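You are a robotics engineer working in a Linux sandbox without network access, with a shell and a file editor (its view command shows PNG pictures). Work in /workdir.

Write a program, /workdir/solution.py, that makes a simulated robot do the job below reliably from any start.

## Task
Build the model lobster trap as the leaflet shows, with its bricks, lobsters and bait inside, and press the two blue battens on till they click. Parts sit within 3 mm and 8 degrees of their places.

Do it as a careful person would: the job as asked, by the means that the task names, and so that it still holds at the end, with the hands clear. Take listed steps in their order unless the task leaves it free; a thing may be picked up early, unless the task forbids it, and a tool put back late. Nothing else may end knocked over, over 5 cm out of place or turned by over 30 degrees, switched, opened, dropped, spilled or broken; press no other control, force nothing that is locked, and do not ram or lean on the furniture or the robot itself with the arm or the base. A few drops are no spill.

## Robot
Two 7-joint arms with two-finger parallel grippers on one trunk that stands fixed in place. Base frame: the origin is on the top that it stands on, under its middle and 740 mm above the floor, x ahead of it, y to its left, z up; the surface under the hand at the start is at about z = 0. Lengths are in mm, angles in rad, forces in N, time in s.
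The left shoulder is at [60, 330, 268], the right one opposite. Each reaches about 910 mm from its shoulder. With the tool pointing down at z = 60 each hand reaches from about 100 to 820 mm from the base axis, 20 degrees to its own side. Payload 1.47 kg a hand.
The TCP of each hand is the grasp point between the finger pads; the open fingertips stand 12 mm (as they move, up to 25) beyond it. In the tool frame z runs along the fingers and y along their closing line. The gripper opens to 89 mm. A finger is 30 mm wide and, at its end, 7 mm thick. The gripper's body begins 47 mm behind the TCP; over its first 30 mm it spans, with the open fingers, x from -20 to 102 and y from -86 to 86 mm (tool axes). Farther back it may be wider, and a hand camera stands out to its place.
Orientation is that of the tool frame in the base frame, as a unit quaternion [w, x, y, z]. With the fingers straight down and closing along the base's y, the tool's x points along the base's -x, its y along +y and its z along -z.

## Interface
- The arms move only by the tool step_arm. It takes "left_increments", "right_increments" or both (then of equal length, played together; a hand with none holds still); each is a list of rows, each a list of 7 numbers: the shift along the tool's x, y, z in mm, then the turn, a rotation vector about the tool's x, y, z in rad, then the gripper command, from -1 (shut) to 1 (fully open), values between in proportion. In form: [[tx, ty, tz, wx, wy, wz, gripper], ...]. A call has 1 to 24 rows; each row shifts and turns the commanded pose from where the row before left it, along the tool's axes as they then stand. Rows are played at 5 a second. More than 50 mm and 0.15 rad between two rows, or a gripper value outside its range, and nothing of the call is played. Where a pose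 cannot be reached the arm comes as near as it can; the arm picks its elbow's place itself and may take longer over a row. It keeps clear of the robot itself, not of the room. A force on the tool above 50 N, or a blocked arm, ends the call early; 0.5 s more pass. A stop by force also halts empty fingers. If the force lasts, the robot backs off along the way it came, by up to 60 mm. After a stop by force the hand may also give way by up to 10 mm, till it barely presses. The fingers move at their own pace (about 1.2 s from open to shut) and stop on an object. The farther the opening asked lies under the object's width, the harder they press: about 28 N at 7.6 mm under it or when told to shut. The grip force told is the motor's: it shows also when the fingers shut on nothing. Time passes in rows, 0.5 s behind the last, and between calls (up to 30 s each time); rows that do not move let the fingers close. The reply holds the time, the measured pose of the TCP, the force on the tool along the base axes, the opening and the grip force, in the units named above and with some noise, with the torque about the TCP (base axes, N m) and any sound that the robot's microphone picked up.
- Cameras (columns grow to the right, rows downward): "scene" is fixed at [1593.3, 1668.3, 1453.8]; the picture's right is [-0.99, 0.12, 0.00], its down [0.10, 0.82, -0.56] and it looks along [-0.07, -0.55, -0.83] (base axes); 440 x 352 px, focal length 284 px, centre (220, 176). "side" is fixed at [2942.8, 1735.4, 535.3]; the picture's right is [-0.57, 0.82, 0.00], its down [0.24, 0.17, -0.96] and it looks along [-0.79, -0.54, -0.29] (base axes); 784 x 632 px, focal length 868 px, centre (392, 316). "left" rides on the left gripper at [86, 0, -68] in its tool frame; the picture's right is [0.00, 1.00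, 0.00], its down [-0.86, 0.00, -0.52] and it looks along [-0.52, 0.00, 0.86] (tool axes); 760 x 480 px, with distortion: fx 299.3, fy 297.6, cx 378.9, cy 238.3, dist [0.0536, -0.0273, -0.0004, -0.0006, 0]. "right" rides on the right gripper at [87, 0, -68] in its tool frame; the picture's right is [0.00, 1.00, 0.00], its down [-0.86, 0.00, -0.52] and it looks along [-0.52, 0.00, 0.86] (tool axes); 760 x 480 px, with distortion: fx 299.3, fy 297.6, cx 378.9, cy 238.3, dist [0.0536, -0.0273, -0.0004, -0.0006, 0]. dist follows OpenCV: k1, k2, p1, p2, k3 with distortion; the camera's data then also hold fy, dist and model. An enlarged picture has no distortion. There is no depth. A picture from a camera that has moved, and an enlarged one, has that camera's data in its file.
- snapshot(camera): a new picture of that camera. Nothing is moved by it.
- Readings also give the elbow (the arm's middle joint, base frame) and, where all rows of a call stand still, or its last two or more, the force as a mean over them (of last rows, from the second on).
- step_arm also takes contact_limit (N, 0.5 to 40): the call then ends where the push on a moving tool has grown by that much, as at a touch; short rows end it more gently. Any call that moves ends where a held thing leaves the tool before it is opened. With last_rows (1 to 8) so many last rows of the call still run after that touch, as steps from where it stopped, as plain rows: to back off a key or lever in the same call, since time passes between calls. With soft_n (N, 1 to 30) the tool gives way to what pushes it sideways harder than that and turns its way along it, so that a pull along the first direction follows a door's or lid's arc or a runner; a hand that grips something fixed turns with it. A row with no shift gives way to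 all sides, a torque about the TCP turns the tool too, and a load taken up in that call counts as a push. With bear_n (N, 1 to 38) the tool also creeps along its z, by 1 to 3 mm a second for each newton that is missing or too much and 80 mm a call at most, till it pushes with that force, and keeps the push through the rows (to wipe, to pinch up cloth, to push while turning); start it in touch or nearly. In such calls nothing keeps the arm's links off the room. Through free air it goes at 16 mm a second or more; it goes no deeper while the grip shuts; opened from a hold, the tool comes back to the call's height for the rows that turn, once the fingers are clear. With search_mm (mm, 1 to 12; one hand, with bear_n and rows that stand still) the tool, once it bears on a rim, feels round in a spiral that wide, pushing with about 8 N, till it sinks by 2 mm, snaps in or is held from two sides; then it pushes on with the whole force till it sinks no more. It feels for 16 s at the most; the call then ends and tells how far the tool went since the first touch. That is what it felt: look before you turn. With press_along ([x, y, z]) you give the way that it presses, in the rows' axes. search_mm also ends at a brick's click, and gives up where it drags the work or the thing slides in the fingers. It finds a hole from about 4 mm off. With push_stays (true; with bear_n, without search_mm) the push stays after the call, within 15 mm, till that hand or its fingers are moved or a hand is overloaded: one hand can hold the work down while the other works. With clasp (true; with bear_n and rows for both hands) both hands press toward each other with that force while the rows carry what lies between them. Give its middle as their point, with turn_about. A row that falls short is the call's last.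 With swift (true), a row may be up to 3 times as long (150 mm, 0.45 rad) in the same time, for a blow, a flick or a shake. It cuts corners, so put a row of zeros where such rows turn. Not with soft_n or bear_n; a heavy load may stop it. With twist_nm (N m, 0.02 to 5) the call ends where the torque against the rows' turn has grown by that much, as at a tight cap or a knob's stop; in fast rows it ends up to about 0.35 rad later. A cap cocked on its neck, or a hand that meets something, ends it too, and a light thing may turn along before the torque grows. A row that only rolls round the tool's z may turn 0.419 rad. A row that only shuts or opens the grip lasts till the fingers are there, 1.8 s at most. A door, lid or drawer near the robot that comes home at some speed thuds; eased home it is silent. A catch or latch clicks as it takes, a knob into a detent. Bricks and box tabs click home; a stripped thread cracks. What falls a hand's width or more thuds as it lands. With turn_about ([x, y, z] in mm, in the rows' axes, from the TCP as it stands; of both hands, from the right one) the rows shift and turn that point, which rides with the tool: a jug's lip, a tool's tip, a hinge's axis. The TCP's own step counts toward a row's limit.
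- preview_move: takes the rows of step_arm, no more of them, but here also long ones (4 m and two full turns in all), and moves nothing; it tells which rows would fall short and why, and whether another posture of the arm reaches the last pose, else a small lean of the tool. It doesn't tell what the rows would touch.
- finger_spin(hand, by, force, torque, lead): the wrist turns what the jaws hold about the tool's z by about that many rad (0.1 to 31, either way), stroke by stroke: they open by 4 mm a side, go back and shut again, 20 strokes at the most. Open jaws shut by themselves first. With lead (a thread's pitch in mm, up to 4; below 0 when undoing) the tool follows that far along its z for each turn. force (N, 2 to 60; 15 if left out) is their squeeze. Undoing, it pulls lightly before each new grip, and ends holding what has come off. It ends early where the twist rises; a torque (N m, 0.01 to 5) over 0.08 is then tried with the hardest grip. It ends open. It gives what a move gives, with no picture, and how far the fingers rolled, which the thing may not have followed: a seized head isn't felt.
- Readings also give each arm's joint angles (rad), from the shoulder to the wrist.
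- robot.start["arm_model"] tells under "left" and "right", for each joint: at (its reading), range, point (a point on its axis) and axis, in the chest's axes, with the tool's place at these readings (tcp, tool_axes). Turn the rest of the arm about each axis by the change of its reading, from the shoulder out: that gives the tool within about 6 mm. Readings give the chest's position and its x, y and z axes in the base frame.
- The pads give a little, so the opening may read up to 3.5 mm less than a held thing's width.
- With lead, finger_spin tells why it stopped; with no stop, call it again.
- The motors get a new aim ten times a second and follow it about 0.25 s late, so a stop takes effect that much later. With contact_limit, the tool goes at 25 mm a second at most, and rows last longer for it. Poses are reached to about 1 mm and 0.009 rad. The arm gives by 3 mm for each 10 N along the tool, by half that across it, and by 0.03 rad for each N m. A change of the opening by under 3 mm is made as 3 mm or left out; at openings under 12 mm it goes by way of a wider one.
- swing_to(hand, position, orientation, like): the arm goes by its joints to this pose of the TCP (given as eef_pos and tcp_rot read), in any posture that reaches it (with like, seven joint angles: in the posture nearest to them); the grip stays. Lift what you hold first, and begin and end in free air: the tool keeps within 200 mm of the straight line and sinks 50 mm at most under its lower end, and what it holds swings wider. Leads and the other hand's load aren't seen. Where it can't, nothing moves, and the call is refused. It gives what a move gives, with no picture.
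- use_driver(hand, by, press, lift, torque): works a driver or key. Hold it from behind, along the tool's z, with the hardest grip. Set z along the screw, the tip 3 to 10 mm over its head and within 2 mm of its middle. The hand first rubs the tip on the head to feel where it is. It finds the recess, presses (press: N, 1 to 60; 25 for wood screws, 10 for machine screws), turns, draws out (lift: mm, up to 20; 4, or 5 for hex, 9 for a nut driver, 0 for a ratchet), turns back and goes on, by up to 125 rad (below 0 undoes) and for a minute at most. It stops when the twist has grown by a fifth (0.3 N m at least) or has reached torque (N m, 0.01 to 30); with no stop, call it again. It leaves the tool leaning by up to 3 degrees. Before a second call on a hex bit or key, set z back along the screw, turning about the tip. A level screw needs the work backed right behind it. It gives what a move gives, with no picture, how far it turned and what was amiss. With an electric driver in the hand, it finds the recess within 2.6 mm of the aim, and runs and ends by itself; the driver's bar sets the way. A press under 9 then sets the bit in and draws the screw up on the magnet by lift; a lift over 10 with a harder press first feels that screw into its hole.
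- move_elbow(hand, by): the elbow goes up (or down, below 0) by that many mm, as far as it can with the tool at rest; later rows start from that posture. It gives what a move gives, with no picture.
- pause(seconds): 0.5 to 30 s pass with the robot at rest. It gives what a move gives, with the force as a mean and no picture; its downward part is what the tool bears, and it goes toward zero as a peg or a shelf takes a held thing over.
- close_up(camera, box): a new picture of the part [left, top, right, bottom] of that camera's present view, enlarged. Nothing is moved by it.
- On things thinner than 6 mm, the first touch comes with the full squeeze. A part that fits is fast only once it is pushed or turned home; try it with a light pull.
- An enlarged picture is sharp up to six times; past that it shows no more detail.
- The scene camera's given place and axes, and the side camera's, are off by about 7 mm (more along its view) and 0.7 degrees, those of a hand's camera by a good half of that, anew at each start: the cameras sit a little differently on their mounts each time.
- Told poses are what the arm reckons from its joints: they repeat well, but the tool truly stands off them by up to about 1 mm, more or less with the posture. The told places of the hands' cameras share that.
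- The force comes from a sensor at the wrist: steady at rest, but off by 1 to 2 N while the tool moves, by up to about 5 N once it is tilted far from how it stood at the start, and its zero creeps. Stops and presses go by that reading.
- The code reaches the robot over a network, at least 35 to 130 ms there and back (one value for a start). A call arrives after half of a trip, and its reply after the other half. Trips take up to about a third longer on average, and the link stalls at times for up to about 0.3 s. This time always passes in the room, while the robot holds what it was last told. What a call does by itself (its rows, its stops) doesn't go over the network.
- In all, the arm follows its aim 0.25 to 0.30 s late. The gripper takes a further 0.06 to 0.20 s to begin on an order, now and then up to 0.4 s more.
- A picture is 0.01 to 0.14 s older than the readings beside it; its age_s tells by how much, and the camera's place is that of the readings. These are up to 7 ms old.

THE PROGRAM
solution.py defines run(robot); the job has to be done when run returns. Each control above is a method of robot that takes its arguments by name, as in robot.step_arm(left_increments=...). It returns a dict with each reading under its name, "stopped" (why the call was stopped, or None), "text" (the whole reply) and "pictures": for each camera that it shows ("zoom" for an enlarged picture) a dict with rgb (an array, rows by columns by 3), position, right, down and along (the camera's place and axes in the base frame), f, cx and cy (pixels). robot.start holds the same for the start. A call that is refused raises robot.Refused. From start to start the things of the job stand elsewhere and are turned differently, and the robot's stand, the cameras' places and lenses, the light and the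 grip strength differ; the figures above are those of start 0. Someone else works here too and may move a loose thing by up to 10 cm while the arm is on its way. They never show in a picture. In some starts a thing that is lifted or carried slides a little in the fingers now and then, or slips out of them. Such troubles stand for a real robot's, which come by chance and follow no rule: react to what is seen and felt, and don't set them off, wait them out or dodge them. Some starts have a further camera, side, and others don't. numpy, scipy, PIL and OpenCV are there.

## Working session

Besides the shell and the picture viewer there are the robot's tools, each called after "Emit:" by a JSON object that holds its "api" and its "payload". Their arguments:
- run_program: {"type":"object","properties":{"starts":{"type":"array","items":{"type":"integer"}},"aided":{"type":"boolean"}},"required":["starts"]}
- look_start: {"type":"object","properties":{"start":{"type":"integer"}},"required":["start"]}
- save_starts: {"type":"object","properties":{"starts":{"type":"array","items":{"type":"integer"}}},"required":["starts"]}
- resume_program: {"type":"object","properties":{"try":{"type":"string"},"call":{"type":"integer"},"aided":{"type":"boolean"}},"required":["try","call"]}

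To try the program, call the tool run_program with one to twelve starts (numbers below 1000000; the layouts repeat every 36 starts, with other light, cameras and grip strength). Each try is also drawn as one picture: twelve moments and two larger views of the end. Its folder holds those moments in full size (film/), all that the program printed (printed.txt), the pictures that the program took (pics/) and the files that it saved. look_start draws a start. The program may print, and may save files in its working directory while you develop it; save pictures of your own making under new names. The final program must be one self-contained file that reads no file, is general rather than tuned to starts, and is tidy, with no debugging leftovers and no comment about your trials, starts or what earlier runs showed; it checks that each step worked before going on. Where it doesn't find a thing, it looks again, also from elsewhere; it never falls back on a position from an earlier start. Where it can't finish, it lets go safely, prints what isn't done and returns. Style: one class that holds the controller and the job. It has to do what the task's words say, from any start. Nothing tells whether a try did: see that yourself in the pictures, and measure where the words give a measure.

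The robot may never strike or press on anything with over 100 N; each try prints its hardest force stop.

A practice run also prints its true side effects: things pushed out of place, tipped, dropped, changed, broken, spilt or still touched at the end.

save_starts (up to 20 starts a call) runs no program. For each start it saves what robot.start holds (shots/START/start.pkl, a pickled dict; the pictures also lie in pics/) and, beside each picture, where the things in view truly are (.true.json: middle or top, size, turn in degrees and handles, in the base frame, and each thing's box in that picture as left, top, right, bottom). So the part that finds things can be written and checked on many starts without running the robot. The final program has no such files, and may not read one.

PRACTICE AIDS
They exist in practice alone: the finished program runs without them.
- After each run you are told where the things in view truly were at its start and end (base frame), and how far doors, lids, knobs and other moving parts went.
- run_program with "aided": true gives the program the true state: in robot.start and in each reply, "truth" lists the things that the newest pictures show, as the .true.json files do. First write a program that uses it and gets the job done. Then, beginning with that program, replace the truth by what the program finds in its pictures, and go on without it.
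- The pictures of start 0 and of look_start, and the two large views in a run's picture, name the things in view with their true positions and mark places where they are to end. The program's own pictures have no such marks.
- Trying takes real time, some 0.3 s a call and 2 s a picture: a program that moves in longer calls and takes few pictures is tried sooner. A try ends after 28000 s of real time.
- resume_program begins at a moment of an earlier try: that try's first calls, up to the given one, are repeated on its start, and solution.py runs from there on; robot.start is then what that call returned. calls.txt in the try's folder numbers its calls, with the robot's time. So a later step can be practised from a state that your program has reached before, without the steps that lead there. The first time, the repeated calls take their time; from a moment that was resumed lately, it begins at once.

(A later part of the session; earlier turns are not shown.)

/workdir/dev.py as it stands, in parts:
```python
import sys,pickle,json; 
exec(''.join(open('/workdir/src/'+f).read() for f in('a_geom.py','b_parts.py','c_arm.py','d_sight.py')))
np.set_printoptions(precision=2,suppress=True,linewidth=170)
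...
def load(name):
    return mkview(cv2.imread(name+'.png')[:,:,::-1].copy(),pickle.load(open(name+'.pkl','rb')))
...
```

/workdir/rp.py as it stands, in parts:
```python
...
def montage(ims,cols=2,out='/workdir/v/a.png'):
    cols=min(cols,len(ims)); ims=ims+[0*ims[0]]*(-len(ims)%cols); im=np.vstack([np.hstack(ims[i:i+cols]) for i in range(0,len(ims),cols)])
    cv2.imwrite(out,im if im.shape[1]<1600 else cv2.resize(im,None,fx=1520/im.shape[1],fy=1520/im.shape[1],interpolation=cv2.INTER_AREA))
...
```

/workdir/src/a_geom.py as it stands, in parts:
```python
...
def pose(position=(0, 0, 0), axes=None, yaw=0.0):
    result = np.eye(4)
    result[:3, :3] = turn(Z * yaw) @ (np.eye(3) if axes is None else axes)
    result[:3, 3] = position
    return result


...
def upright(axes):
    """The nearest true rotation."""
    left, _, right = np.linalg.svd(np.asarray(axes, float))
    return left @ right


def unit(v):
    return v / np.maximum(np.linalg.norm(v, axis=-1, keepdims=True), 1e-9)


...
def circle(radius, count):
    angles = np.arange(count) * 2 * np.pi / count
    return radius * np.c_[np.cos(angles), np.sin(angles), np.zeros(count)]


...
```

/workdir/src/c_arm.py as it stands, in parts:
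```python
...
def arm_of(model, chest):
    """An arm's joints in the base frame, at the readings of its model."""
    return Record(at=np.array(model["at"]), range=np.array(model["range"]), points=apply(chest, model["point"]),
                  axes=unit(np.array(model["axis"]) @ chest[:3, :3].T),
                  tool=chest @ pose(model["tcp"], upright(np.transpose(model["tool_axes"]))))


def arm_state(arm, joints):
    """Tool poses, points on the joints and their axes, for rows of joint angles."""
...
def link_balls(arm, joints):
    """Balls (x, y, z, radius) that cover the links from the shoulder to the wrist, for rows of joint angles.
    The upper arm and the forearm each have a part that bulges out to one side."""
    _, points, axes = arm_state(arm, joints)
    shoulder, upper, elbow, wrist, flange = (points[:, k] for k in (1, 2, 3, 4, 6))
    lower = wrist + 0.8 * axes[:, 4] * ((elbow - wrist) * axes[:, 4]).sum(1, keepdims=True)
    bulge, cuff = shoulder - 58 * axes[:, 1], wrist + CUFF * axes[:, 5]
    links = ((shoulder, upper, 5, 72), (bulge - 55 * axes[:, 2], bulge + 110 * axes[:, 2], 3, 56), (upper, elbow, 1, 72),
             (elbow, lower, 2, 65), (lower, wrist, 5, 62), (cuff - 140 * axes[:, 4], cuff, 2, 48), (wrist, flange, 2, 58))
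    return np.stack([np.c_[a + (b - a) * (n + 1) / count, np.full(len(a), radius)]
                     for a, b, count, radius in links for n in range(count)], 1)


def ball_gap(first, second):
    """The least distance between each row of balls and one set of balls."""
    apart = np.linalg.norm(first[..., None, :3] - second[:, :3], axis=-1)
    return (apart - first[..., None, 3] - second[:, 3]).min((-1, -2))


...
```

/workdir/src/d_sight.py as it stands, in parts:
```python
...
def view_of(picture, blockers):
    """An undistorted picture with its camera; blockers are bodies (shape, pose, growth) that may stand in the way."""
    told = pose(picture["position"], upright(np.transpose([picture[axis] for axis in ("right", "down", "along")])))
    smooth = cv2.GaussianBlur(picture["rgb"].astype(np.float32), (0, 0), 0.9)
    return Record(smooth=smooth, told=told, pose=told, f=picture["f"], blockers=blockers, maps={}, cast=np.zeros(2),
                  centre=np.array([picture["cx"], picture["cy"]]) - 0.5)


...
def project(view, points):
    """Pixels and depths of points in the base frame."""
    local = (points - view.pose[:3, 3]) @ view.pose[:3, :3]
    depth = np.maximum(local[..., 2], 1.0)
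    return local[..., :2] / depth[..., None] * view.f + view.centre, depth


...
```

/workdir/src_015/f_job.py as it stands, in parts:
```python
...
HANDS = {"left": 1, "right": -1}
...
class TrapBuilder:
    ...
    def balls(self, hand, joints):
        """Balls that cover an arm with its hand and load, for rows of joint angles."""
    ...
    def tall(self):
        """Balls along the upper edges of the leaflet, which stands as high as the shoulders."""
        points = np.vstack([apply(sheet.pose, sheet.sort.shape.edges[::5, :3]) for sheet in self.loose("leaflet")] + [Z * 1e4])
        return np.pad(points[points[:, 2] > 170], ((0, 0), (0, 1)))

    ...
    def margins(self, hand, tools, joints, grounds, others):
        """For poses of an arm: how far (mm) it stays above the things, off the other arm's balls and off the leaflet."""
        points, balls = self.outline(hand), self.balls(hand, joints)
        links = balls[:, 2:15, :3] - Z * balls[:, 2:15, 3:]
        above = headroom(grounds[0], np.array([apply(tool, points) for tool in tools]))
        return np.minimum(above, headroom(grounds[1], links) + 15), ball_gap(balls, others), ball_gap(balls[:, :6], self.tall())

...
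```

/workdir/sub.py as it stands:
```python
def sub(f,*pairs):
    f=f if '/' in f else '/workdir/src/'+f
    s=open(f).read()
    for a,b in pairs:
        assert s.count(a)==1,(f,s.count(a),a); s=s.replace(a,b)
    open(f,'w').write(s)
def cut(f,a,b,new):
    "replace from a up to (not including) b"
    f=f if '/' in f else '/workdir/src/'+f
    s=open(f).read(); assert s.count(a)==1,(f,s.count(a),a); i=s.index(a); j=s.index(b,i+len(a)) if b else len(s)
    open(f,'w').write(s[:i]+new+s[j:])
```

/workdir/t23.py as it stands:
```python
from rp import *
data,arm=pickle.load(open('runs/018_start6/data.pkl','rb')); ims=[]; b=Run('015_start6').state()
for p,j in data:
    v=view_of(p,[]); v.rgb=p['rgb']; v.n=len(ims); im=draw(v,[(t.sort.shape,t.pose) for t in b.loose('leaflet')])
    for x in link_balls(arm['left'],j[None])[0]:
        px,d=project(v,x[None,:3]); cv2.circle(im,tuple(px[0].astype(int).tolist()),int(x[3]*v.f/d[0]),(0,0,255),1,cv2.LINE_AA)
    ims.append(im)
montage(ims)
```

```bash
cd /workdir && sed -n 300,580p src/d_sight.py; cat rp.py t_all.py t22.py sub.py
```

```text
        weights = weights + weight
    return (total / weights).astype(np.float32)


def table_outline(views, area):
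    """The outline of the table's top, a little widened."""
    top = (plan_view(views, area, 0, ("table", "tray"))[..., 2] > 0.1).astype(np.uint8)
    top = cv2.dilate(cv2.erode(top, np.ones((5, 5))), np.ones((17, 17)))
    _, labels, stats, _ = cv2.connectedComponentsWithStats(top)
    sizes = stats[1:, cv2.CC_STAT_AREA]
    cells = np.argwhere(np.isin(labels, 1 + np.flatnonzero(sizes > 0.15 * sizes.max(initial=0))))[:, ::-1]
    return area.min(0) + CELL * cv2.convexHull(np.float32(cells))[:, 0] if len(cells) else area


def top_view(form, rest):
    """What shows of a resting shape from above: level edges (place, normal), and points of its top."""
    eye = apply(rest, form.middle) + Z * 1e5
    edges = form.edges[facing_edges(form, apply(invert(rest), eye))]
    for above, growth in ((0, -0.25), (20, 0.5)):
        edges = edges[~hidden(eye, apply(rest, mouths(edges)) + Z * above, [(form, rest, growth)])]
    tangents = edges[:, 3:6] @ rest[:3, :3].T
    level = np.abs(tangents[:, 2]) < 0.7
    ground = relief([(form, shifted(rest, Z * 100))], eye, form.radius, CELL, 0)
    top = np.c_[ground.corner + CELL * np.argwhere(ground.heights > 0), ground.heights[ground.heights > 0] - 100]
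    return apply(rest, edges[level, :3]), unit(np.cross(Z, tangents[level])), top


def sightings(form, rest, period, views, area, most, blur):
    """Likely poses of a shape that lies as in rest, shifted and turned by up to a period, the best first."""
    points, normals, top = top_view(form, rest)
    level = np.median(points[:, 2]) if period else apply(rest, form.middle)[2]
    plan = cv2.GaussianBlur(plan_view(views, area, level, form.hue), (0, 0), blur)
    corner, middle = area.min(0), apply(rest, form.middle) * (1, 1, 0)
    inside = cv2.fillConvexPoly(np.zeros(plan.shape[:2], np.float32), ((area - corner) / CELL).astype(np.int32), 1)
    if ((plan[..., 2] + 0.5) * inside).max() < 0.3:
        return []
    reach = np.linalg.norm((points - middle)[:, :2], axis=1).max()
    half = int(reach / CELL) + 3
    plan = cv2.copyMakeBorder(plan, half, half, half, half, cv2.BORDER_CONSTANT)
    found = []
    for yaw in np.linspace(0, period, int(period * reach / (7 * blur)) + 1, endpoint=False):
        spin = pose(yaw=yaw) @ pose(-middle)
        template = np.zeros((2 * half + 1, 2 * half + 1, 3), np.float32)
        for places, channels, values in ((points, slice(0, 2), doubled(normals @ spin[:3, :3].T)), (top, 2, 0.7)):
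            columns, rows = np.rint(apply(spin, places)[:, :2] / CELL).astype(int).T + half
            np.add.at(template[..., channels], (rows, columns), values / len(places))
        score = cv2.matchTemplate(plan, template, cv2.TM_CCORR) * inside
        rows, columns = np.nonzero((score == cv2.dilate(score, np.ones((7, 7)))) & (score > 0.07))
        for k in np.argsort(-score[rows, columns])[:most]:
            place = (corner[0] + CELL * columns[k], corner[1] + CELL * rows[k], 0)
            found.append((score[rows[k], columns[k]], pose(place) @ spin @ rest))
    return sorted(found, key=lambda item: -item[0])


def pose_gap(sort, first, second):
    """How far (mm) a part's corners lie apart in two poses, in its nearest like turn."""
    corners = sort.shape.corners * (0, 0, 1) if sort.round else sort.shape.corners
    return min(np.linalg.norm(apply(first @ flip, corners) - apply(second, corners), axis=1).max() for flip in sort.flips)


def overlap(form, where, bodies):
    """Whether a shape, without its pegs, runs well into one of the bodies."""
    points = np.vstack([form.inner, thinned(form.edges[:, :3], 300)])
    points = apply(where, points[points[:, 2] >= 0])
    for body, place, *_ in bodies:
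        if np.linalg.norm(apply(place, body.middle) - apply(where, form.middle)) < body.radius + form.radius:
            depth = depth_in(body.solids, apply(invert(place), points))
            if (depth > 1.5).mean() > 0.02 or (depth > -2).mean() > 0.6:
                return True
    return False


def standing_doubt(sort, where, shift, loose):
    """The sigma of a thing on the table; a loose one may also lean."""
    spin = 0 if sort.round and abs(where[2, 2]) > 0.9 else min(1.3 * shift / sort.shape.radius, 0.2)
    rise, tilt = (4, min(7 / sort.shape.radius, 0.25)) if loose else (0.3, 0.004)
    return doubt(where, shift, rise, spin, tilt, sort.shape.middle)


def free_doubt(form, where, shift):
    """The sigma of a shape whose points may be off by about a distance in any way."""
    sigma = np.diag(np.r_[np.full(3, shift), np.minimum(shift / spread_of(form), 0.25)])
    sigma[:3, 3:] = np.cross(form.middle, sigma[3:, 3:]).T
    return sigma


def held_doubt(sort, tool, held, slide, aside):
    """The sigma of a part that may have slid down between the pads, or aside; held is its pose in the tool's axes."""
    wobble = 0.04 if sort.name == "lobster" else 0.01
    pitch = max(slide, aside) * min(1.5 / sort.shape.radius, 0.025)
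    ways = np.array([Z, tool[2, :3] * (1, 0, 1)]) * slide
    scales = np.diag([0, 0, 0, wobble, pitch, wobble])
    scales[:3, :3] = np.linalg.cholesky(np.diag([aside, 0.6, 0.5]) ** 2 + ways.T @ ways / 2)
    return doubt(held, 1, 1, 1, 1, invert(held)[:3, 3]) @ scales


def grade(fit):
    return fit.share + 0.4 * min(fit.tint, 1.5 * fit.share)


def settle(sort, fit, views, others):
    """A freely fitted part, refitted as lying in one of its resting ways where the views allow that."""
    middle, options = apply(fit.pose, sort.shape.middle), []
    for rest in sort.usual + sort.rests:
        for flip in sort.flips:
            axes = (fit.pose @ flip)[:3, :3]
            if sort.round and abs(rest[2, 2]) < 0.5:
                axes = axes @ turn(Z * (np.arctan2(axes[2, 1], axes[2, 0]) - np.arctan2(rest[2, 1], rest[2, 0])))
            up = axes @ rest[2, :3]
            height = apply(rest, sort.shape.middle)[2]
            if up[2] > 0.97 and abs(height - middle[2]) < 4:
                axes = turn(unit(np.cross(up, Z)) * np.arccos(min(up[2], 1))) @ axes
                options.append((up[2], pose(np.r_[middle[:2], height] - axes @ sort.shape.middle, axes)))
    if options:
        start = max(options, key=lambda option: option[0])[1]
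        flat = fit_pose(sort.shape, start, views, others, standing_doubt(sort, start, 1.5, False))
        if grade(flat) > grade(fit) - 0.04:
            return flat
    return fit


def locate(sort, count, views, area, others):
    """The best fits of up to count things of a sort that lie in a usual way and run into none of the other bodies."""
    form, starts = sort.shape, []
    blur, shift = (0.6, 3.5 if sort.round else 2.4) if sort.seats else (1.8, 13)
    for rest in sort.usual:
        upright_ = abs(rest[2, 2]) > 0.9
        mirrored = any(np.allclose((rest @ flip @ invert(rest))[:3, :3], turn(Z * np.pi), atol=0.01) for flip in sort.flips)
        period = 0 if sort.round and upright_ else np.pi if mirrored else 2 * np.pi
        picked = []
        for score, where in sightings(form, rest, period, views, area, 3 * count + 6, blur)[:300]:
            if all(pose_gap(sort, where, earlier) > 8 + 0.1 * form.radius for _, earlier in picked):
                if not overlap(form, where, others):
                    picked.append((score, where))
                    if len(picked) == 2 * count + 2:
                        break
        starts += picked
    loose, fits = form.radius < 75 and form.colours != WOOD, []
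    for _, where in sorted(starts, key=lambda start: -start[0])[:3 * count + 3]:
        fit = fit_pose(form, where, views, others, standing_doubt(sort, where, shift, loose))
        fits.append(settle(sort, fit, views, others) if loose else fit)
    return best_apart(form, fits, others)


def best_apart(form, fits, others):
    """The fits that run neither into the other bodies nor into better fits, the best first."""
    chosen = []
    for fit in sorted(fits, key=grade, reverse=True):
        if not overlap(form, fit.pose, others + [(form, earlier.pose) for earlier in chosen]):
            chosen.append(fit)
    return chosen


# ---------------------------------------------------------------- finding a part that has fallen

def unexplained(view, form, others):
    """A view's edge field and the share of a shape's colour, ever more shrunk, without what other bodies account for."""
    kept, shaded = np.ones((2, *view.smooth.shape[:2]), np.float32)
    for body, where, _ in others:
        index = visible_edges(view, body, where, [each for each in others if each[1] is not where], 3000)
        pixels, depth = project(view, apply(where, body.edges[index, :3]))
        for pixel, radius in zip(np.rint(pixels).astype(int).tolist(), 2.2 * view.f / depth):
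            cv2.circle(kept, pixel, int(radius + 0.5), 0, -1)
        for part in body.solids if set(body.colours) & set(form.colours) else ():
            pixels, depth = project(view, apply(where, part.corners))
            if depth.min() > 20:
                cv2.fillConvexPoly(shaded, cv2.convexHull(pixels.astype(np.int32)), 0.5)
    colour = colour_map(view, form.colours) * shaded * free_pixels(view) / 255
    maps = [np.dstack([edge_map(view, 0) * (kept * cv2.dilate(colour, np.ones((5, 5))))[..., None], colour])]
    for _ in range(5):
        maps.append(cv2.pyrDown(maps[-1]))
    return maps


def spread_of(form):
    """How far (mm) a shape's points move for a turn of one radian about each of its axes."""
    spread = form.edges[:, :3].var(0)
    return np.sqrt(spread.sum() - spread)


def spun(axes, vectors):
    return axes @ Rotation.from_rotvec(vectors).as_matrix().astype(np.float32)


def come_to_rest(form, places, axes, ground, rng):
    """Lets copies of a shape tip over on a height map, their middles above the places. Gives middles and axes."""
    points = np.vstack([rng.permutation(form.corners)[:16], rng.permutation(form.edges[:, :3])[:int(form.radius / 3) + 16]])
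    points, spread, rows = np.float32(points - form.middle), spread_of(form), np.arange(len(axes))
    offsets, heights = np.float32((places - ground.corner) / ground.step + 0.5), np.float32(ground.heights)
    lowest_z, lowest_axes = np.full(len(axes), np.inf), axes.copy()
    for step in 0.6 * spread.mean() * 0.7 ** np.arange(12):
        x, y, z = (axes[:, k] @ points.T for k in range(3))
        needed = heights[np.int32(x / ground.step + offsets[:, :1]), np.int32(y / ground.step + offsets[:, 1:])] - z
        support = needed.argmax(1)
        lower = needed[rows, support] < lowest_z
        lowest_z[lower], lowest_axes[lower] = needed[rows, support][lower], axes[lower]
        axes = spun(axes, step * unit(np.cross(points[support], axes[:, 2]) / spread) / np.maximum(spread, step))
    return np.float32(np.c_[places, lowest_z]), lowest_axes


def rough_scores(form, middles, axes, views, maps, blur, most):
    """How well many poses of a shape agree with what is unexplained in the views; blur is in mm."""
    rng = np.random.default_rng(most)
    edges, inner = np.float32(rng.permutation(form.edges)[:most]), rng.permutation(form.inner)[:most // 4]
    points = np.float32(np.vstack([edges[:, :3], edges[:, :3] + edges[:, 3:6], inner]) - form.middle)
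    edge, tint, edge_count, count = 0, 0, 0.1 * most, len(edges)
    for view, levels in zip(views, maps):
        eyes = ((np.float32(view.pose[:3, 3]) - middles)[:, None] @ axes)[:, 0]
        first, second = (eyes @ edges[:, k:k + 3].T > (points[:count] * edges[:, k:k + 3]).sum(1) for k in (6, 9))
        facing = np.where(edges[:, 12] > 0, first | second, first ^ second)
        back = np.float32(view.pose[:3, :3].T) @ axes
        x, y, z = (back[:, k] @ points.T - (back[:, k] * eyes).sum(1, keepdims=True) for k in range(3))
        x, y = x / z, y / z
        dx, dy = (each[:, count:2 * count] - each[:, :count] for each in (x, y))
        shrink = 2 ** int(np.clip(np.rint(np.log2(blur * view.f / np.median(z[:, 0]))), 0, 5))
        columns, rows = (np.delete(each, np.s_[count:2 * count], 1) * float(view.f / shrink) + float(centre / shrink)
                         for each, centre in zip((x, y), view.centre))
        field = cv2.remap(levels[shrink.bit_length() - 1], columns, rows, cv2.INTER_LINEAR)
        along = (field[:, :count, 0] * (dy * dy - dx * dx) - 2 * field[:, :count, 1] * dx * dy) / (dx * dx + dy * dy + 1e-12)
        edge, edge_count, tint = edge + (along * facing).sum(1), edge_count + facing.sum(1), tint + field[:, count:, 2].mean(1)
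    return edge / edge_count + 0.3 * tint / len(views)


def locate_fallen(sort, views, area, others):
    """The best fits of a part that lies in any way on the table or on the other bodies."""
    form, rng, count = sort.shape, np.random.default_rng(0), 12000
    low, high, blur = area.min(0), area.max(0), min(5, form.radius / 10)
    ground = relief([each[:2] for each in others], (low + high) / 2, (high - low).max() / 2 + form.radius + 30, 3, 1.5)
    maps = [unexplained(view, form, others) for view in views]

    def dropped(places):
        return come_to_rest(form, places, np.float32(Rotation.from_quat(rng.normal(size=(len(places), 4))).as_matrix()),
                            ground, rng)

    def ranked(batches, blur_, most):
        """The best of each set of like poses."""
        order = np.argsort(-np.concatenate([rough_scores(form, *batch, views, maps, blur_, most) for batch in batches]))
        places, turned = (np.concatenate(each)[order[:count]] for each in zip(*batches))
        keys = np.rint(np.c_[places / (4 * blur), 3 * turned[..., 2], 3 * turned[..., 0] * (not sort.round)])
        best = np.sort(np.unique(keys, axis=0, return_index=True)[1])[:2000]
        return places[best], turned[best]

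    middles, axes = ranked([dropped(rng.uniform(low, high, (count, 2))) for _ in range(int(np.prod(high - low) / 3e4) + 1)], 5, 48)
    middles, axes = ranked([(middles, axes), dropped(middles[np.arange(count) % 60, :2] + rng.uniform(-4, 4, (count, 2)))], blur, 240)
    for kept, step in ((400, blur), (200, 0.7 * blur), (100, 0.5 * blur), (60, 0.3 * blur), (40, 0.2 * blur)):
        parents = np.arange(count // 2) % min(kept, len(axes))
        shifts, turns = np.float32(rng.normal(size=(2, len(parents), 3)) * step * rng.random((len(parents), 1)))
        middles, axes = ranked([(middles[parents] + shifts, spun(axes[parents], turns / spread_of(form)))], 0.7 * step, 240)
    starts = []
    for middle, turned in zip(middles[:60], map(upright, axes)):
        where = pose(middle - turned @ form.middle, turned)
        if all(pose_gap(sort, where, earlier) > 5 for earlier in starts):
            starts.append(where)
    fits = [fit_pose(form, where, views, others, free_doubt(form, where, 2)) for where in starts[:int(4 + 400 / form.radius)]]
    return best_apart(form, [settle(sort, fit, views, others) for fit in sorted(fits, key=grade)[-3:]], others)


def mount_errors(sights, floor):
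    """The twists by which the two cameras sit off their told places, and the floor's pose.

    Sights are (hand, told camera pose, the floor's fit in that picture).
    """
    hands = sorted({hand for hand, _, _ in sights})
    weights = []
    for _, told, fit in sights:
        step = invert(fit.pose) @ told
        carry = np.block([[step[:3, :3], np.cross(step[:3, 3], step[:3, :3].T).T], [np.zeros((3, 3)), step[:3, :3]]])
        arm = carry * np.repeat([0.4, 0.0008], 3)
        weights.append(np.linalg.cholesky(np.linalg.inv(np.linalg.inv(fit.evidence + np.eye(6) * 1e-4) + arm @ arm.T)).T)

    def misses(values):
        mounts, place = dict(zip(hands, values[3:].reshape(-1, 6))), twisted(floor, np.r_[values[:2], 0, 0, 0, values[2]])
        rows = [weight @ twist_between(fit.pose, told @ invert(twisted(told, mounts[hand])) @ place)
                for (hand, told, fit), weight in zip(sights, weights)]
        return np.concatenate(rows + [mount / np.repeat([4, 0.008], 3) / 2 for mount in mounts.values()])

    scales = np.r_[1, 1, 0.005, np.tile(np.repeat([1, 0.002], 3), len(hands))]
    values = least_squares(misses, np.zeros(len(scales)), x_scale=scales, loss="soft_l1").x
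    return dict(zip(hands, values[3:].reshape(-1, 6))), twisted(floor, np.r_[values[:2], 0, 0, 0, values[2]])
"offline access to a run: R=Run('010_start0'); R.view(n); R.fits[k]; R.show(k)"
import sys,pickle,json,glob,time
exec(''.join(open('/workdir/src/'+f+'.py').read() for f in 'a_geom b_parts c_arm d_sight e_plan f_job'.split()))
np.set_printoptions(precision=2,suppress=True,linewidth=170); cv2.setNumThreads(1)
class Run:
    def __init__(s,name):
        s.dir='/workdir/runs/'+name; s.files=sorted(glob.glob(s.dir+'/pics/*_zoom.png'),key=lambda f:int(f.split('/')[-1].split('_')[0])); s.meta={}; s.fits=[]; s.poses={}
        U=pickle.Unpickler(open(s.dir+'/fits.pkl','rb'))
        try:
            while 1:
                r=U.load()
                if isinstance(r,tuple): s.fits.append(r); s.poses.update({x[0]:x[1] for x in r[2] if x[0] not in s.poses})
                else: s.meta[r.n]=r
        except (EOFError,pickle.UnpicklingError): pass
        s.files=s.files[len(s.files)-len(s.meta):]
    def view(s,n,where=None,cast=(0,0)):
        m=s.meta[n]; rgb=cv2.imread(s.files[n])[:,:,::-1].copy(); v=view_of(dict(m.picture,rgb=rgb),m.blockers); v.rgb=rgb; v.n=n; v.cast=cast
        v.hand=min(zip(HANDS,m.blockers),key=lambda b:np.linalg.norm((b[1][1]@CAMERA-v.told)[:3,3]))[0]
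        v.pose=where if where is not None else s.poses.get(n,v.told); return v
    def state(s,k=None):
        fs=sorted(glob.glob(s.dir+'/state*.pkl'),key=lambda f:int(f.split('state')[-1][:-4])); d=pickle.load(open(fs[0] if k is None else s.dir+'/state%d.pkl'%k,'rb'))
        b=TrapBuilder.__new__(TrapBuilder); b.arm,b.mount,b.aim,b.opening,b.load=d['arm'],d['mount'],d['aim'],d['opening'],None
        b.bare_table=np.unpackbits(d['bare'])[:np.prod(d['bshape'])].reshape(d['bshape'])>0
        b.table=d.get('table')
        b.focus,b.shunned,b.clicked=MEETING,[],False; b.readings=d.get('readings') or fake_readings(b)
        b.things=[Record(sort=KINDS[t[0]],pose=t[1],seat=t[2],stray=t[3:]==(True,)) for t in d['things']]; b.floor=next(t for t in b.things if t.sort.name=='floor')
        b.assembly=joined([(t.sort.shape,invert(b.floor.pose)@t.pose) for t in b.built()]); return b
    def args(s,k):
        form,start,vs,others,sigma,f=s.fits[k]; return form,start,[s.view(*x) for x in vs],others,sigma
    def show(s,*ks):
        ims=[]
        for k in ks:
            form,start,vs,others,sigma=s.args(k); ims+=[draw(v,[(form,s.fits[k][5].pose)],others) for v in vs]
        montage(ims)
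def fake_readings(b):
    r={}
    for h in HANDS:
        x,y,z,w=Rotation.from_matrix(b.aim[h][:3,:3]).as_quat()
        r.update({h+'_tcp_rot':[w,x,y,z],h+'_eef_pos':b.aim[h][:3,3],h+'_joint angles':postures(b.arm[h],b.aim[h][None])[0][0],h+'_finger_gap':b.opening[h]})
    return r
def draw(view,items,others=(),col=(0,255,0)):
    im=view.rgb[:,:,::-1].copy()
    for form,where in items:
        idx=visible_edges(view,form,where,list(others)+[(f,w,-.25) for f,w in items if w is not where],5000)
        for p in project(view,apply(where,form.edges[idx,:3]))[0]: cv2.circle(im,tuple(int(round(c*16)) for c in p),12,col,-1,cv2.LINE_AA,4)
    cv2.putText(im,str(view.n),(5,20),0,.7,(0,255,255),2); return im
def montage(ims,cols=2,out='/workdir/v/a.png'):
    cols=min(cols,len(ims)); ims=ims+[0*ims[0]]*(-len(ims)%cols); im=np.vstack([np.hstack(ims[i:i+cols]) for i in range(0,len(ims),cols)])
    cv2.imwrite(out,im if im.shape[1]<1600 else cv2.resize(im,None,fx=1520/im.shape[1],fy=1520/im.shape[1],interpolation=cv2.INTER_AREA))
if __name__=='__main__':
    R=Run(sys.argv[1])
    if sys.argv[2]=='v': montage([draw(R.view(int(n)),[]) for n in sys.argv[3:]])
    else: R.show(*map(int,sys.argv[2:]))
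"t_all.py RUN.. : plan the whole job offline from the first state"
from t_plan import *
for run in sys.argv[1:]:
    b=Run(run).state(); out=[]
    for name in PARTS:
        for seat in KINDS[name].seats:
            sort=KINDS[name]
            if not b.loose(name): out.append(name+' MISSING'); continue
            for n in range(4):
                try: thing,plans,final=b.choose(sort,b.floor.pose@seat)
                except Setback as e: out.append(name+' FAIL'); final=None; break
                out.append('%s:%s'%(name[:3],'+'.join('%s%.1f'%(p.hand[0],p.cost) for p in plans))+('' if final else '>'))
                thing.pose=plans[-1].goal; thing.stray=True
                if final: thing.seat=seat; break
    print(run,*out)
from rp import *
import re
data,arm=pickle.load(open('runs/017_start23/data.pkl','rb')); cases=[]
for jl,jr,path,t in data:
    m=re.search(r'row (\d+): ([^;]*)',t)
    if not m or 'other' not in m[2] or int(m[1])<2: continue
    k=int(m[1])-1; start=arm_state(arm['right'],jr[None])[0][0]; J=follow(arm['right'],jr,glide(start,path[0],30)+path[1:k+1]); cases.append((jl,(J[-1]+J[-2])/2))
def balls(a,j,off,rad,top):
    tools,points,axes=arm_state(a,j[None]); L=link_balls(a,j[None])[0].copy(); H=np.c_[apply(tools[0],HAND_BALLS[:,:3]),HAND_BALLS[:,3]]
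    L[:5,3]=rad
    ex=[np.r_[points[0,1]+(points[0,2]-points[0,1])*t+axes[0,1]*off*(1-t/top),rad] for t in np.arange(0,top,.2)]
    return np.vstack([L,ex,np.r_[points[0,1],rad][None],H])
print(arm_state(arm['left'],cases[0][0][None])[2][0,1],len(cases))
res=[]
for off in (-80,-60,-40,0,40,50,60,70,80):
  for rad in (50,60,72):
    for top in (.6,.8,1,1.2):
        g=np.array([ball_gap(balls(arm['right'],jr,off,rad,top)[None],balls(arm['left'],jl,off,rad,top))[0] for jl,jr in cases]); res.append((round(g.std(),1),off,rad,top,g.mean().round(),g.min().round(),g.max().round()))
for r in sorted(res)[:6]+[r for r in res if r[1]==0][::4]: print(*r)
def sub(f,*pairs):
    f=f if '/' in f else '/workdir/src/'+f
    s=open(f).read()
    for a,b in pairs:
        assert s.count(a)==1,(f,s.count(a),a); s=s.replace(a,b)
    open(f,'w').write(s)
def cut(f,a,b,new):
    "replace from a up to (not including) b"
    f=f if '/' in f else '/workdir/src/'+f
    s=open(f).read(); assert s.count(a)==1,(f,s.count(a),a); i=s.index(a); j=s.index(b,i+len(a)) if b else len(s)
    open(f,'w').write(s[:i]+new+s[j:])
```

```bash
cd /workdir && python - <<'E'
from sub import *
sub('c_arm.py',("wrist + CUFF * axes[:, 5]","wrist - 50 * axes[:, 5]"),("(bulge - 55 * axes[:, 2], bulge + 110 * axes[:, 2], 3, 56)","(bulge + 55 * axes[:, 2], bulge - 110 * axes[:, 2], 3, 56)"),("(cuff - 140 * axes[:, 4], cuff, 2, 48)","(cuff + 140 * axes[:, 4], cuff, 2, 48)"))
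sub('f_job.py',("balls[:, 2:15, :3] - Z * balls[:, 2:15, 3:]","balls[:, 2:19, :3] - Z * balls[:, 2:19, 3:]"),("ball_gap(balls[:, :6], self.tall())","ball_gap(balls[:, :9], self.tall())"))
E
python t23.py; python - <<'E'
from rp import *
data,arm=pickle.load(open('runs/018_start6/data.pkl','rb'))
j=np.array([[0,0.2,0,1.7,0,1.3,0]])
for h in arm:
    t,p,a=arm_state(arm[h],j); print(h); print(p[0]); print(a[0]); print(link_balls(arm[h],j)[0])
E
```

```text
left
[[ 60.1  329.8  267.9 ]
 [ 60.1  329.8  267.9 ]
 [118.4  329.83 555.05]
 [169.75 329.88 544.67]
 [518.97 329.79 507.26]
 [518.97 329.79 507.26]
 [589.14 329.85 405.93]]
[[ 0.    0.   -1.  ]
 [ 0.    1.    0.  ]
 [-0.2  -0.   -0.98]
 [-0.    1.    0.  ]
 [-0.95  0.    0.32]
 [-0.    1.    0.  ]
 [ 0.06 -0.    1.  ]]
[[ 71.76 329.81 325.33  72.  ]
 [ 83.42 329.81 382.76  72.  ]
 [ 95.08 329.82 440.19  72.  ]
 [106.74 329.82 497.62  72.  ]
 [118.4  329.83 555.05  72.  ]
 [ 60.1  271.8  267.9   56.  ]
 [ 71.03 271.8  321.8   56.  ]
 [ 81.96 271.8  375.71  56.  ]
 [169.75 329.88 544.67  72.  ]
 [214.7  329.84 570.27  65.  ]
 [259.65 329.81 595.87  65.  ]
 [311.51 329.8  578.15  62.  ]
 [363.38 329.8  560.43  62.  ]
 [415.24 329.8  542.71  62.  ]
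 [467.1  329.79 524.98  62.  ]
 [518.97 329.79 507.26  62.  ]
 [452.73 279.79 529.9   48.  ]
 [518.97 279.79 507.26  48.  ]
 [554.05 329.82 456.6   58.  ]
 [589.14 329.85 405.93  58.  ]]
right
[[  60.1  -330.2   267.9 ]
 [  60.1  -330.2   267.9 ]
 [ 118.35 -330.16  555.09]
 [ 169.73 -330.19  544.66]
 [ 518.9  -330.19  507.29]
 [ 518.9  -330.19  507.29]
 [ 589.12 -330.13  405.97]]
[[ 0.    0.    1.  ]
 [ 0.    1.    0.  ]
 [ 0.2  -0.    0.98]
 [-0.    1.    0.  ]
 [ 0.95  0.   -0.32]
 [-0.    1.   -0.  ]
 [-0.06 -0.   -1.  ]]
[[  71.75 -330.19  325.34   72.  ]
 [  83.4  -330.18  382.77   72.  ]
 [  95.05 -330.17  440.21   72.  ]
 [ 106.7  -330.17  497.65   72.  ]
 [ 118.35 -330.16  555.09   72.  ]
 [  60.1  -388.2   267.9    56.  ]
 [  49.17 -388.2   214.     56.  ]
 [  38.25 -388.2   160.09   56.  ]
 [ 169.73 -330.19  544.66   72.  ]
 [ 214.67 -330.19  570.28   65.  ]
 [ 259.62 -330.2   595.89   65.  ]
 [ 311.47 -330.2   578.17   62.  ]
 [ 363.33 -330.19  560.45   62.  ]
 [ 415.18 -330.19  542.73   62.  ]
 [ 467.04 -330.19  525.01   62.  ]
 [ 518.9  -330.19  507.29   62.  ]
 [ 585.14 -380.18  484.65   48.  ]
 [ 518.9  -380.19  507.29   48.  ]
 [ 554.01 -330.16  456.63   58.  ]
 [ 589.12 -330.13  405.97   58.  ]]
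```

View /workdir/v/a.png

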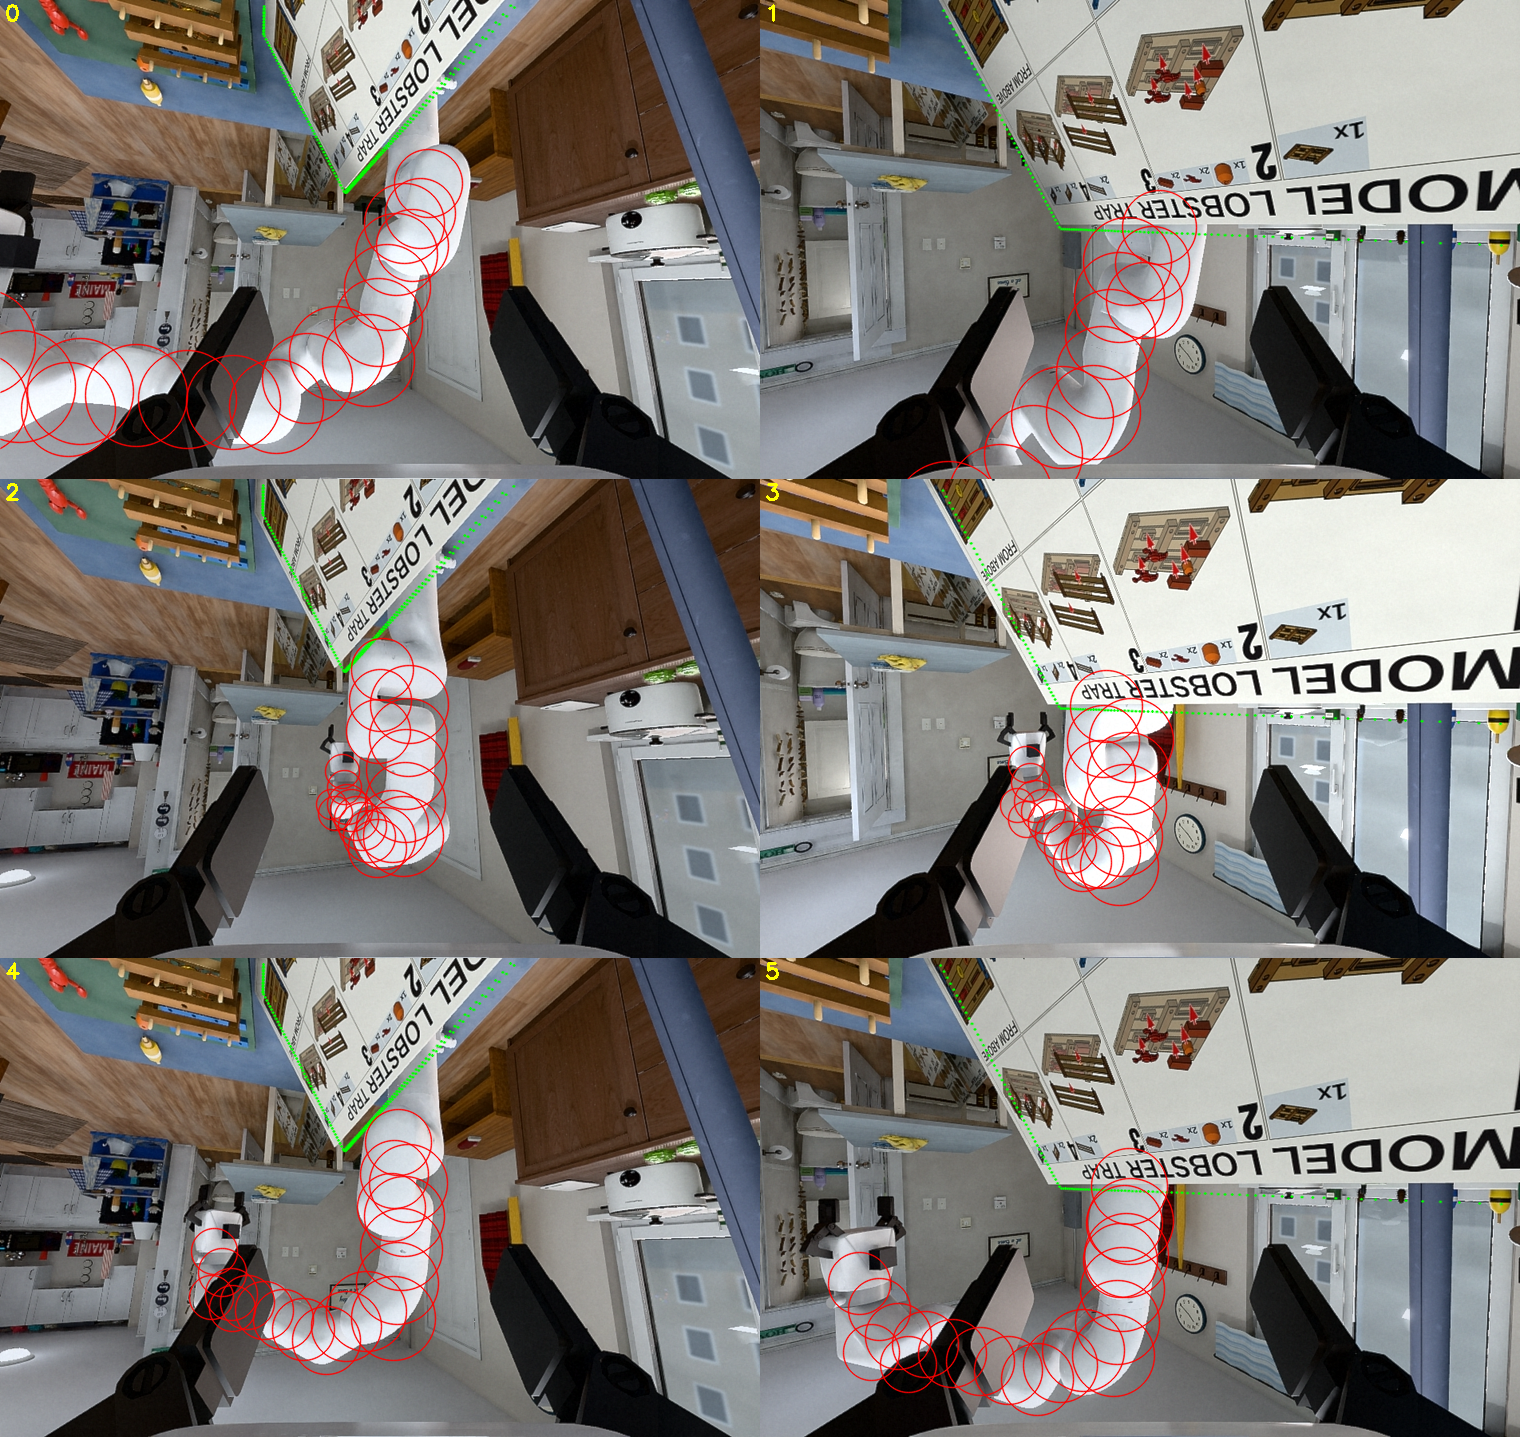

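```bash
cd /workdir && python - <<'E'
from sub import *
cut('c_arm.py',"    bulge, cuff =","    return np.stack","""    bulge, cuff = shoulder - 58 * axes[:, 1], wrist - 50 * axes[:, 5]
    up, back = unit(upper - shoulder), unit(lower - wrist)
    links = ((shoulder, upper, 5, 72), (bulge - 55 * up, bulge + 110 * up, 3, 56), (upper, elbow, 1, 72),
             (elbow, lower, 2, 65), (lower, wrist, 5, 62), (cuff + 140 * back, cuff, 2, 48), (wrist, flange, 2, 58))
""")
E
ls shots | head -50; cat > t24.py <<'E'
from rp import *
s=pickle.load(open('shots/0/start.pkl','rb')); chest=pose(s["chest position"], upright(np.transpose(s["chest axes"])))
ims=[]
for cam in ('side','scene'):
    p=s['pictures'][cam]; v=view_of(p,[]); k=4 if cam=='side' else 8
    im=cv2.resize(p['rgb'][:,:,::-1],None,fx=k,fy=k,interpolation=cv2.INTER_CUBIC); raw=im.copy(); P=[]
    for h in HANDS:
        arm=arm_of(s['arm_model'][h],chest)
        for n,x in enumerate(link_balls(arm,np.array([s[h+'_joint angles']]))[0]):
            px,d=project(v,x[None,:3]); P.append(px[0]*k+k/2)
            if n in (5,6,7,16,17): cv2.circle(im,tuple((px[0]*k+k/2).astype(int).tolist()),int(k*x[3]*v.f/d[0]),(0,0,255),1,cv2.LINE_AA)
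    c=np.mean(P,0).astype(int); ims+=[a[max(0,c[1]-400):max(0,c[1]-400)+800,c[0]-450:c[0]+450] for a in (raw,im)]
montage(ims)
E
python t24.py
```

```text
0
1
10
11
12
13
14
15
16
17
18
19
2
20
21
22
23
24
25
26
27
28
29
3
30
31
32
33
34
35
4
5
6
7
8
9Traceback (most recent call last):
  File "/workdir/t24.py", line 13, in <module>
    montage(ims)
    ~~~~~~~^^^^^
  File "/workdir/rp.py", line 48, in montage
    cols=min(cols,len(ims)); ims=ims+[0*ims[0]]*(-len(ims)%cols); im=np.vstack([np.hstack(ims[i:i+cols]) for i in range(0,len(ims),cols)])
                                                                     ~~~~~~~~~^^^^^^^^^^^^^^^^^^^^^^^^^^^^^^^^^^^^^^^^^^^^^^^^^^^^^^^^^^^^
    return _nx.concatenate(arrs, 0, dtype=dtype, casting=casting)
           ~~~~~~~~~~~~~~~^^^^^^^^^^^^^^^^^^^^^^^^^^^^^^^^^^^^^^^
ValueError: all the input array dimensions except for the concatenation axis must match exactly, but along dimension 1, the array at index 0 has size 1800 and the array at index 1 has size 1344
```

View /workdir/v/a.png

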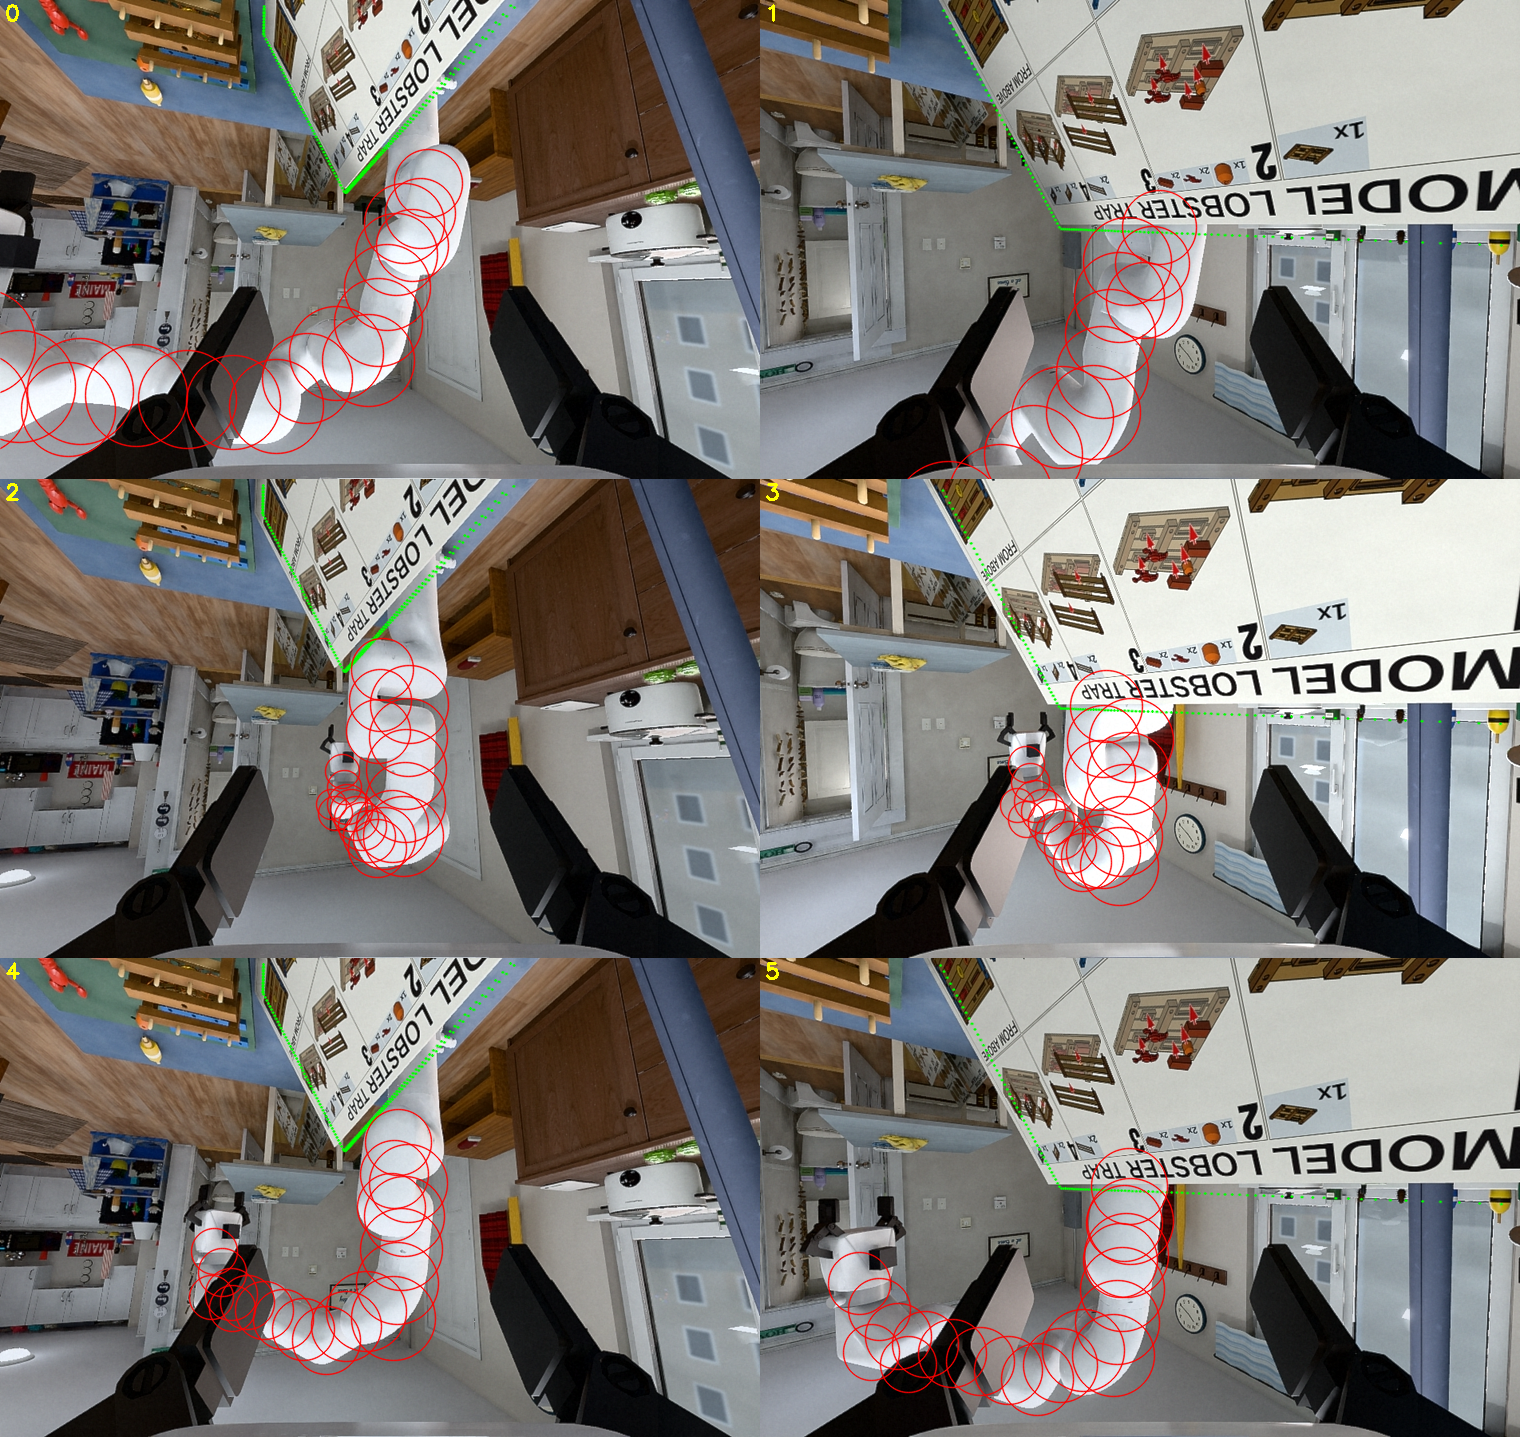

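```bash
cd /workdir && sed -i "s/for cam in ('side','scene')/for cam in ('side',)/" t24.py && python t24.py
```

```text
(no output)
```

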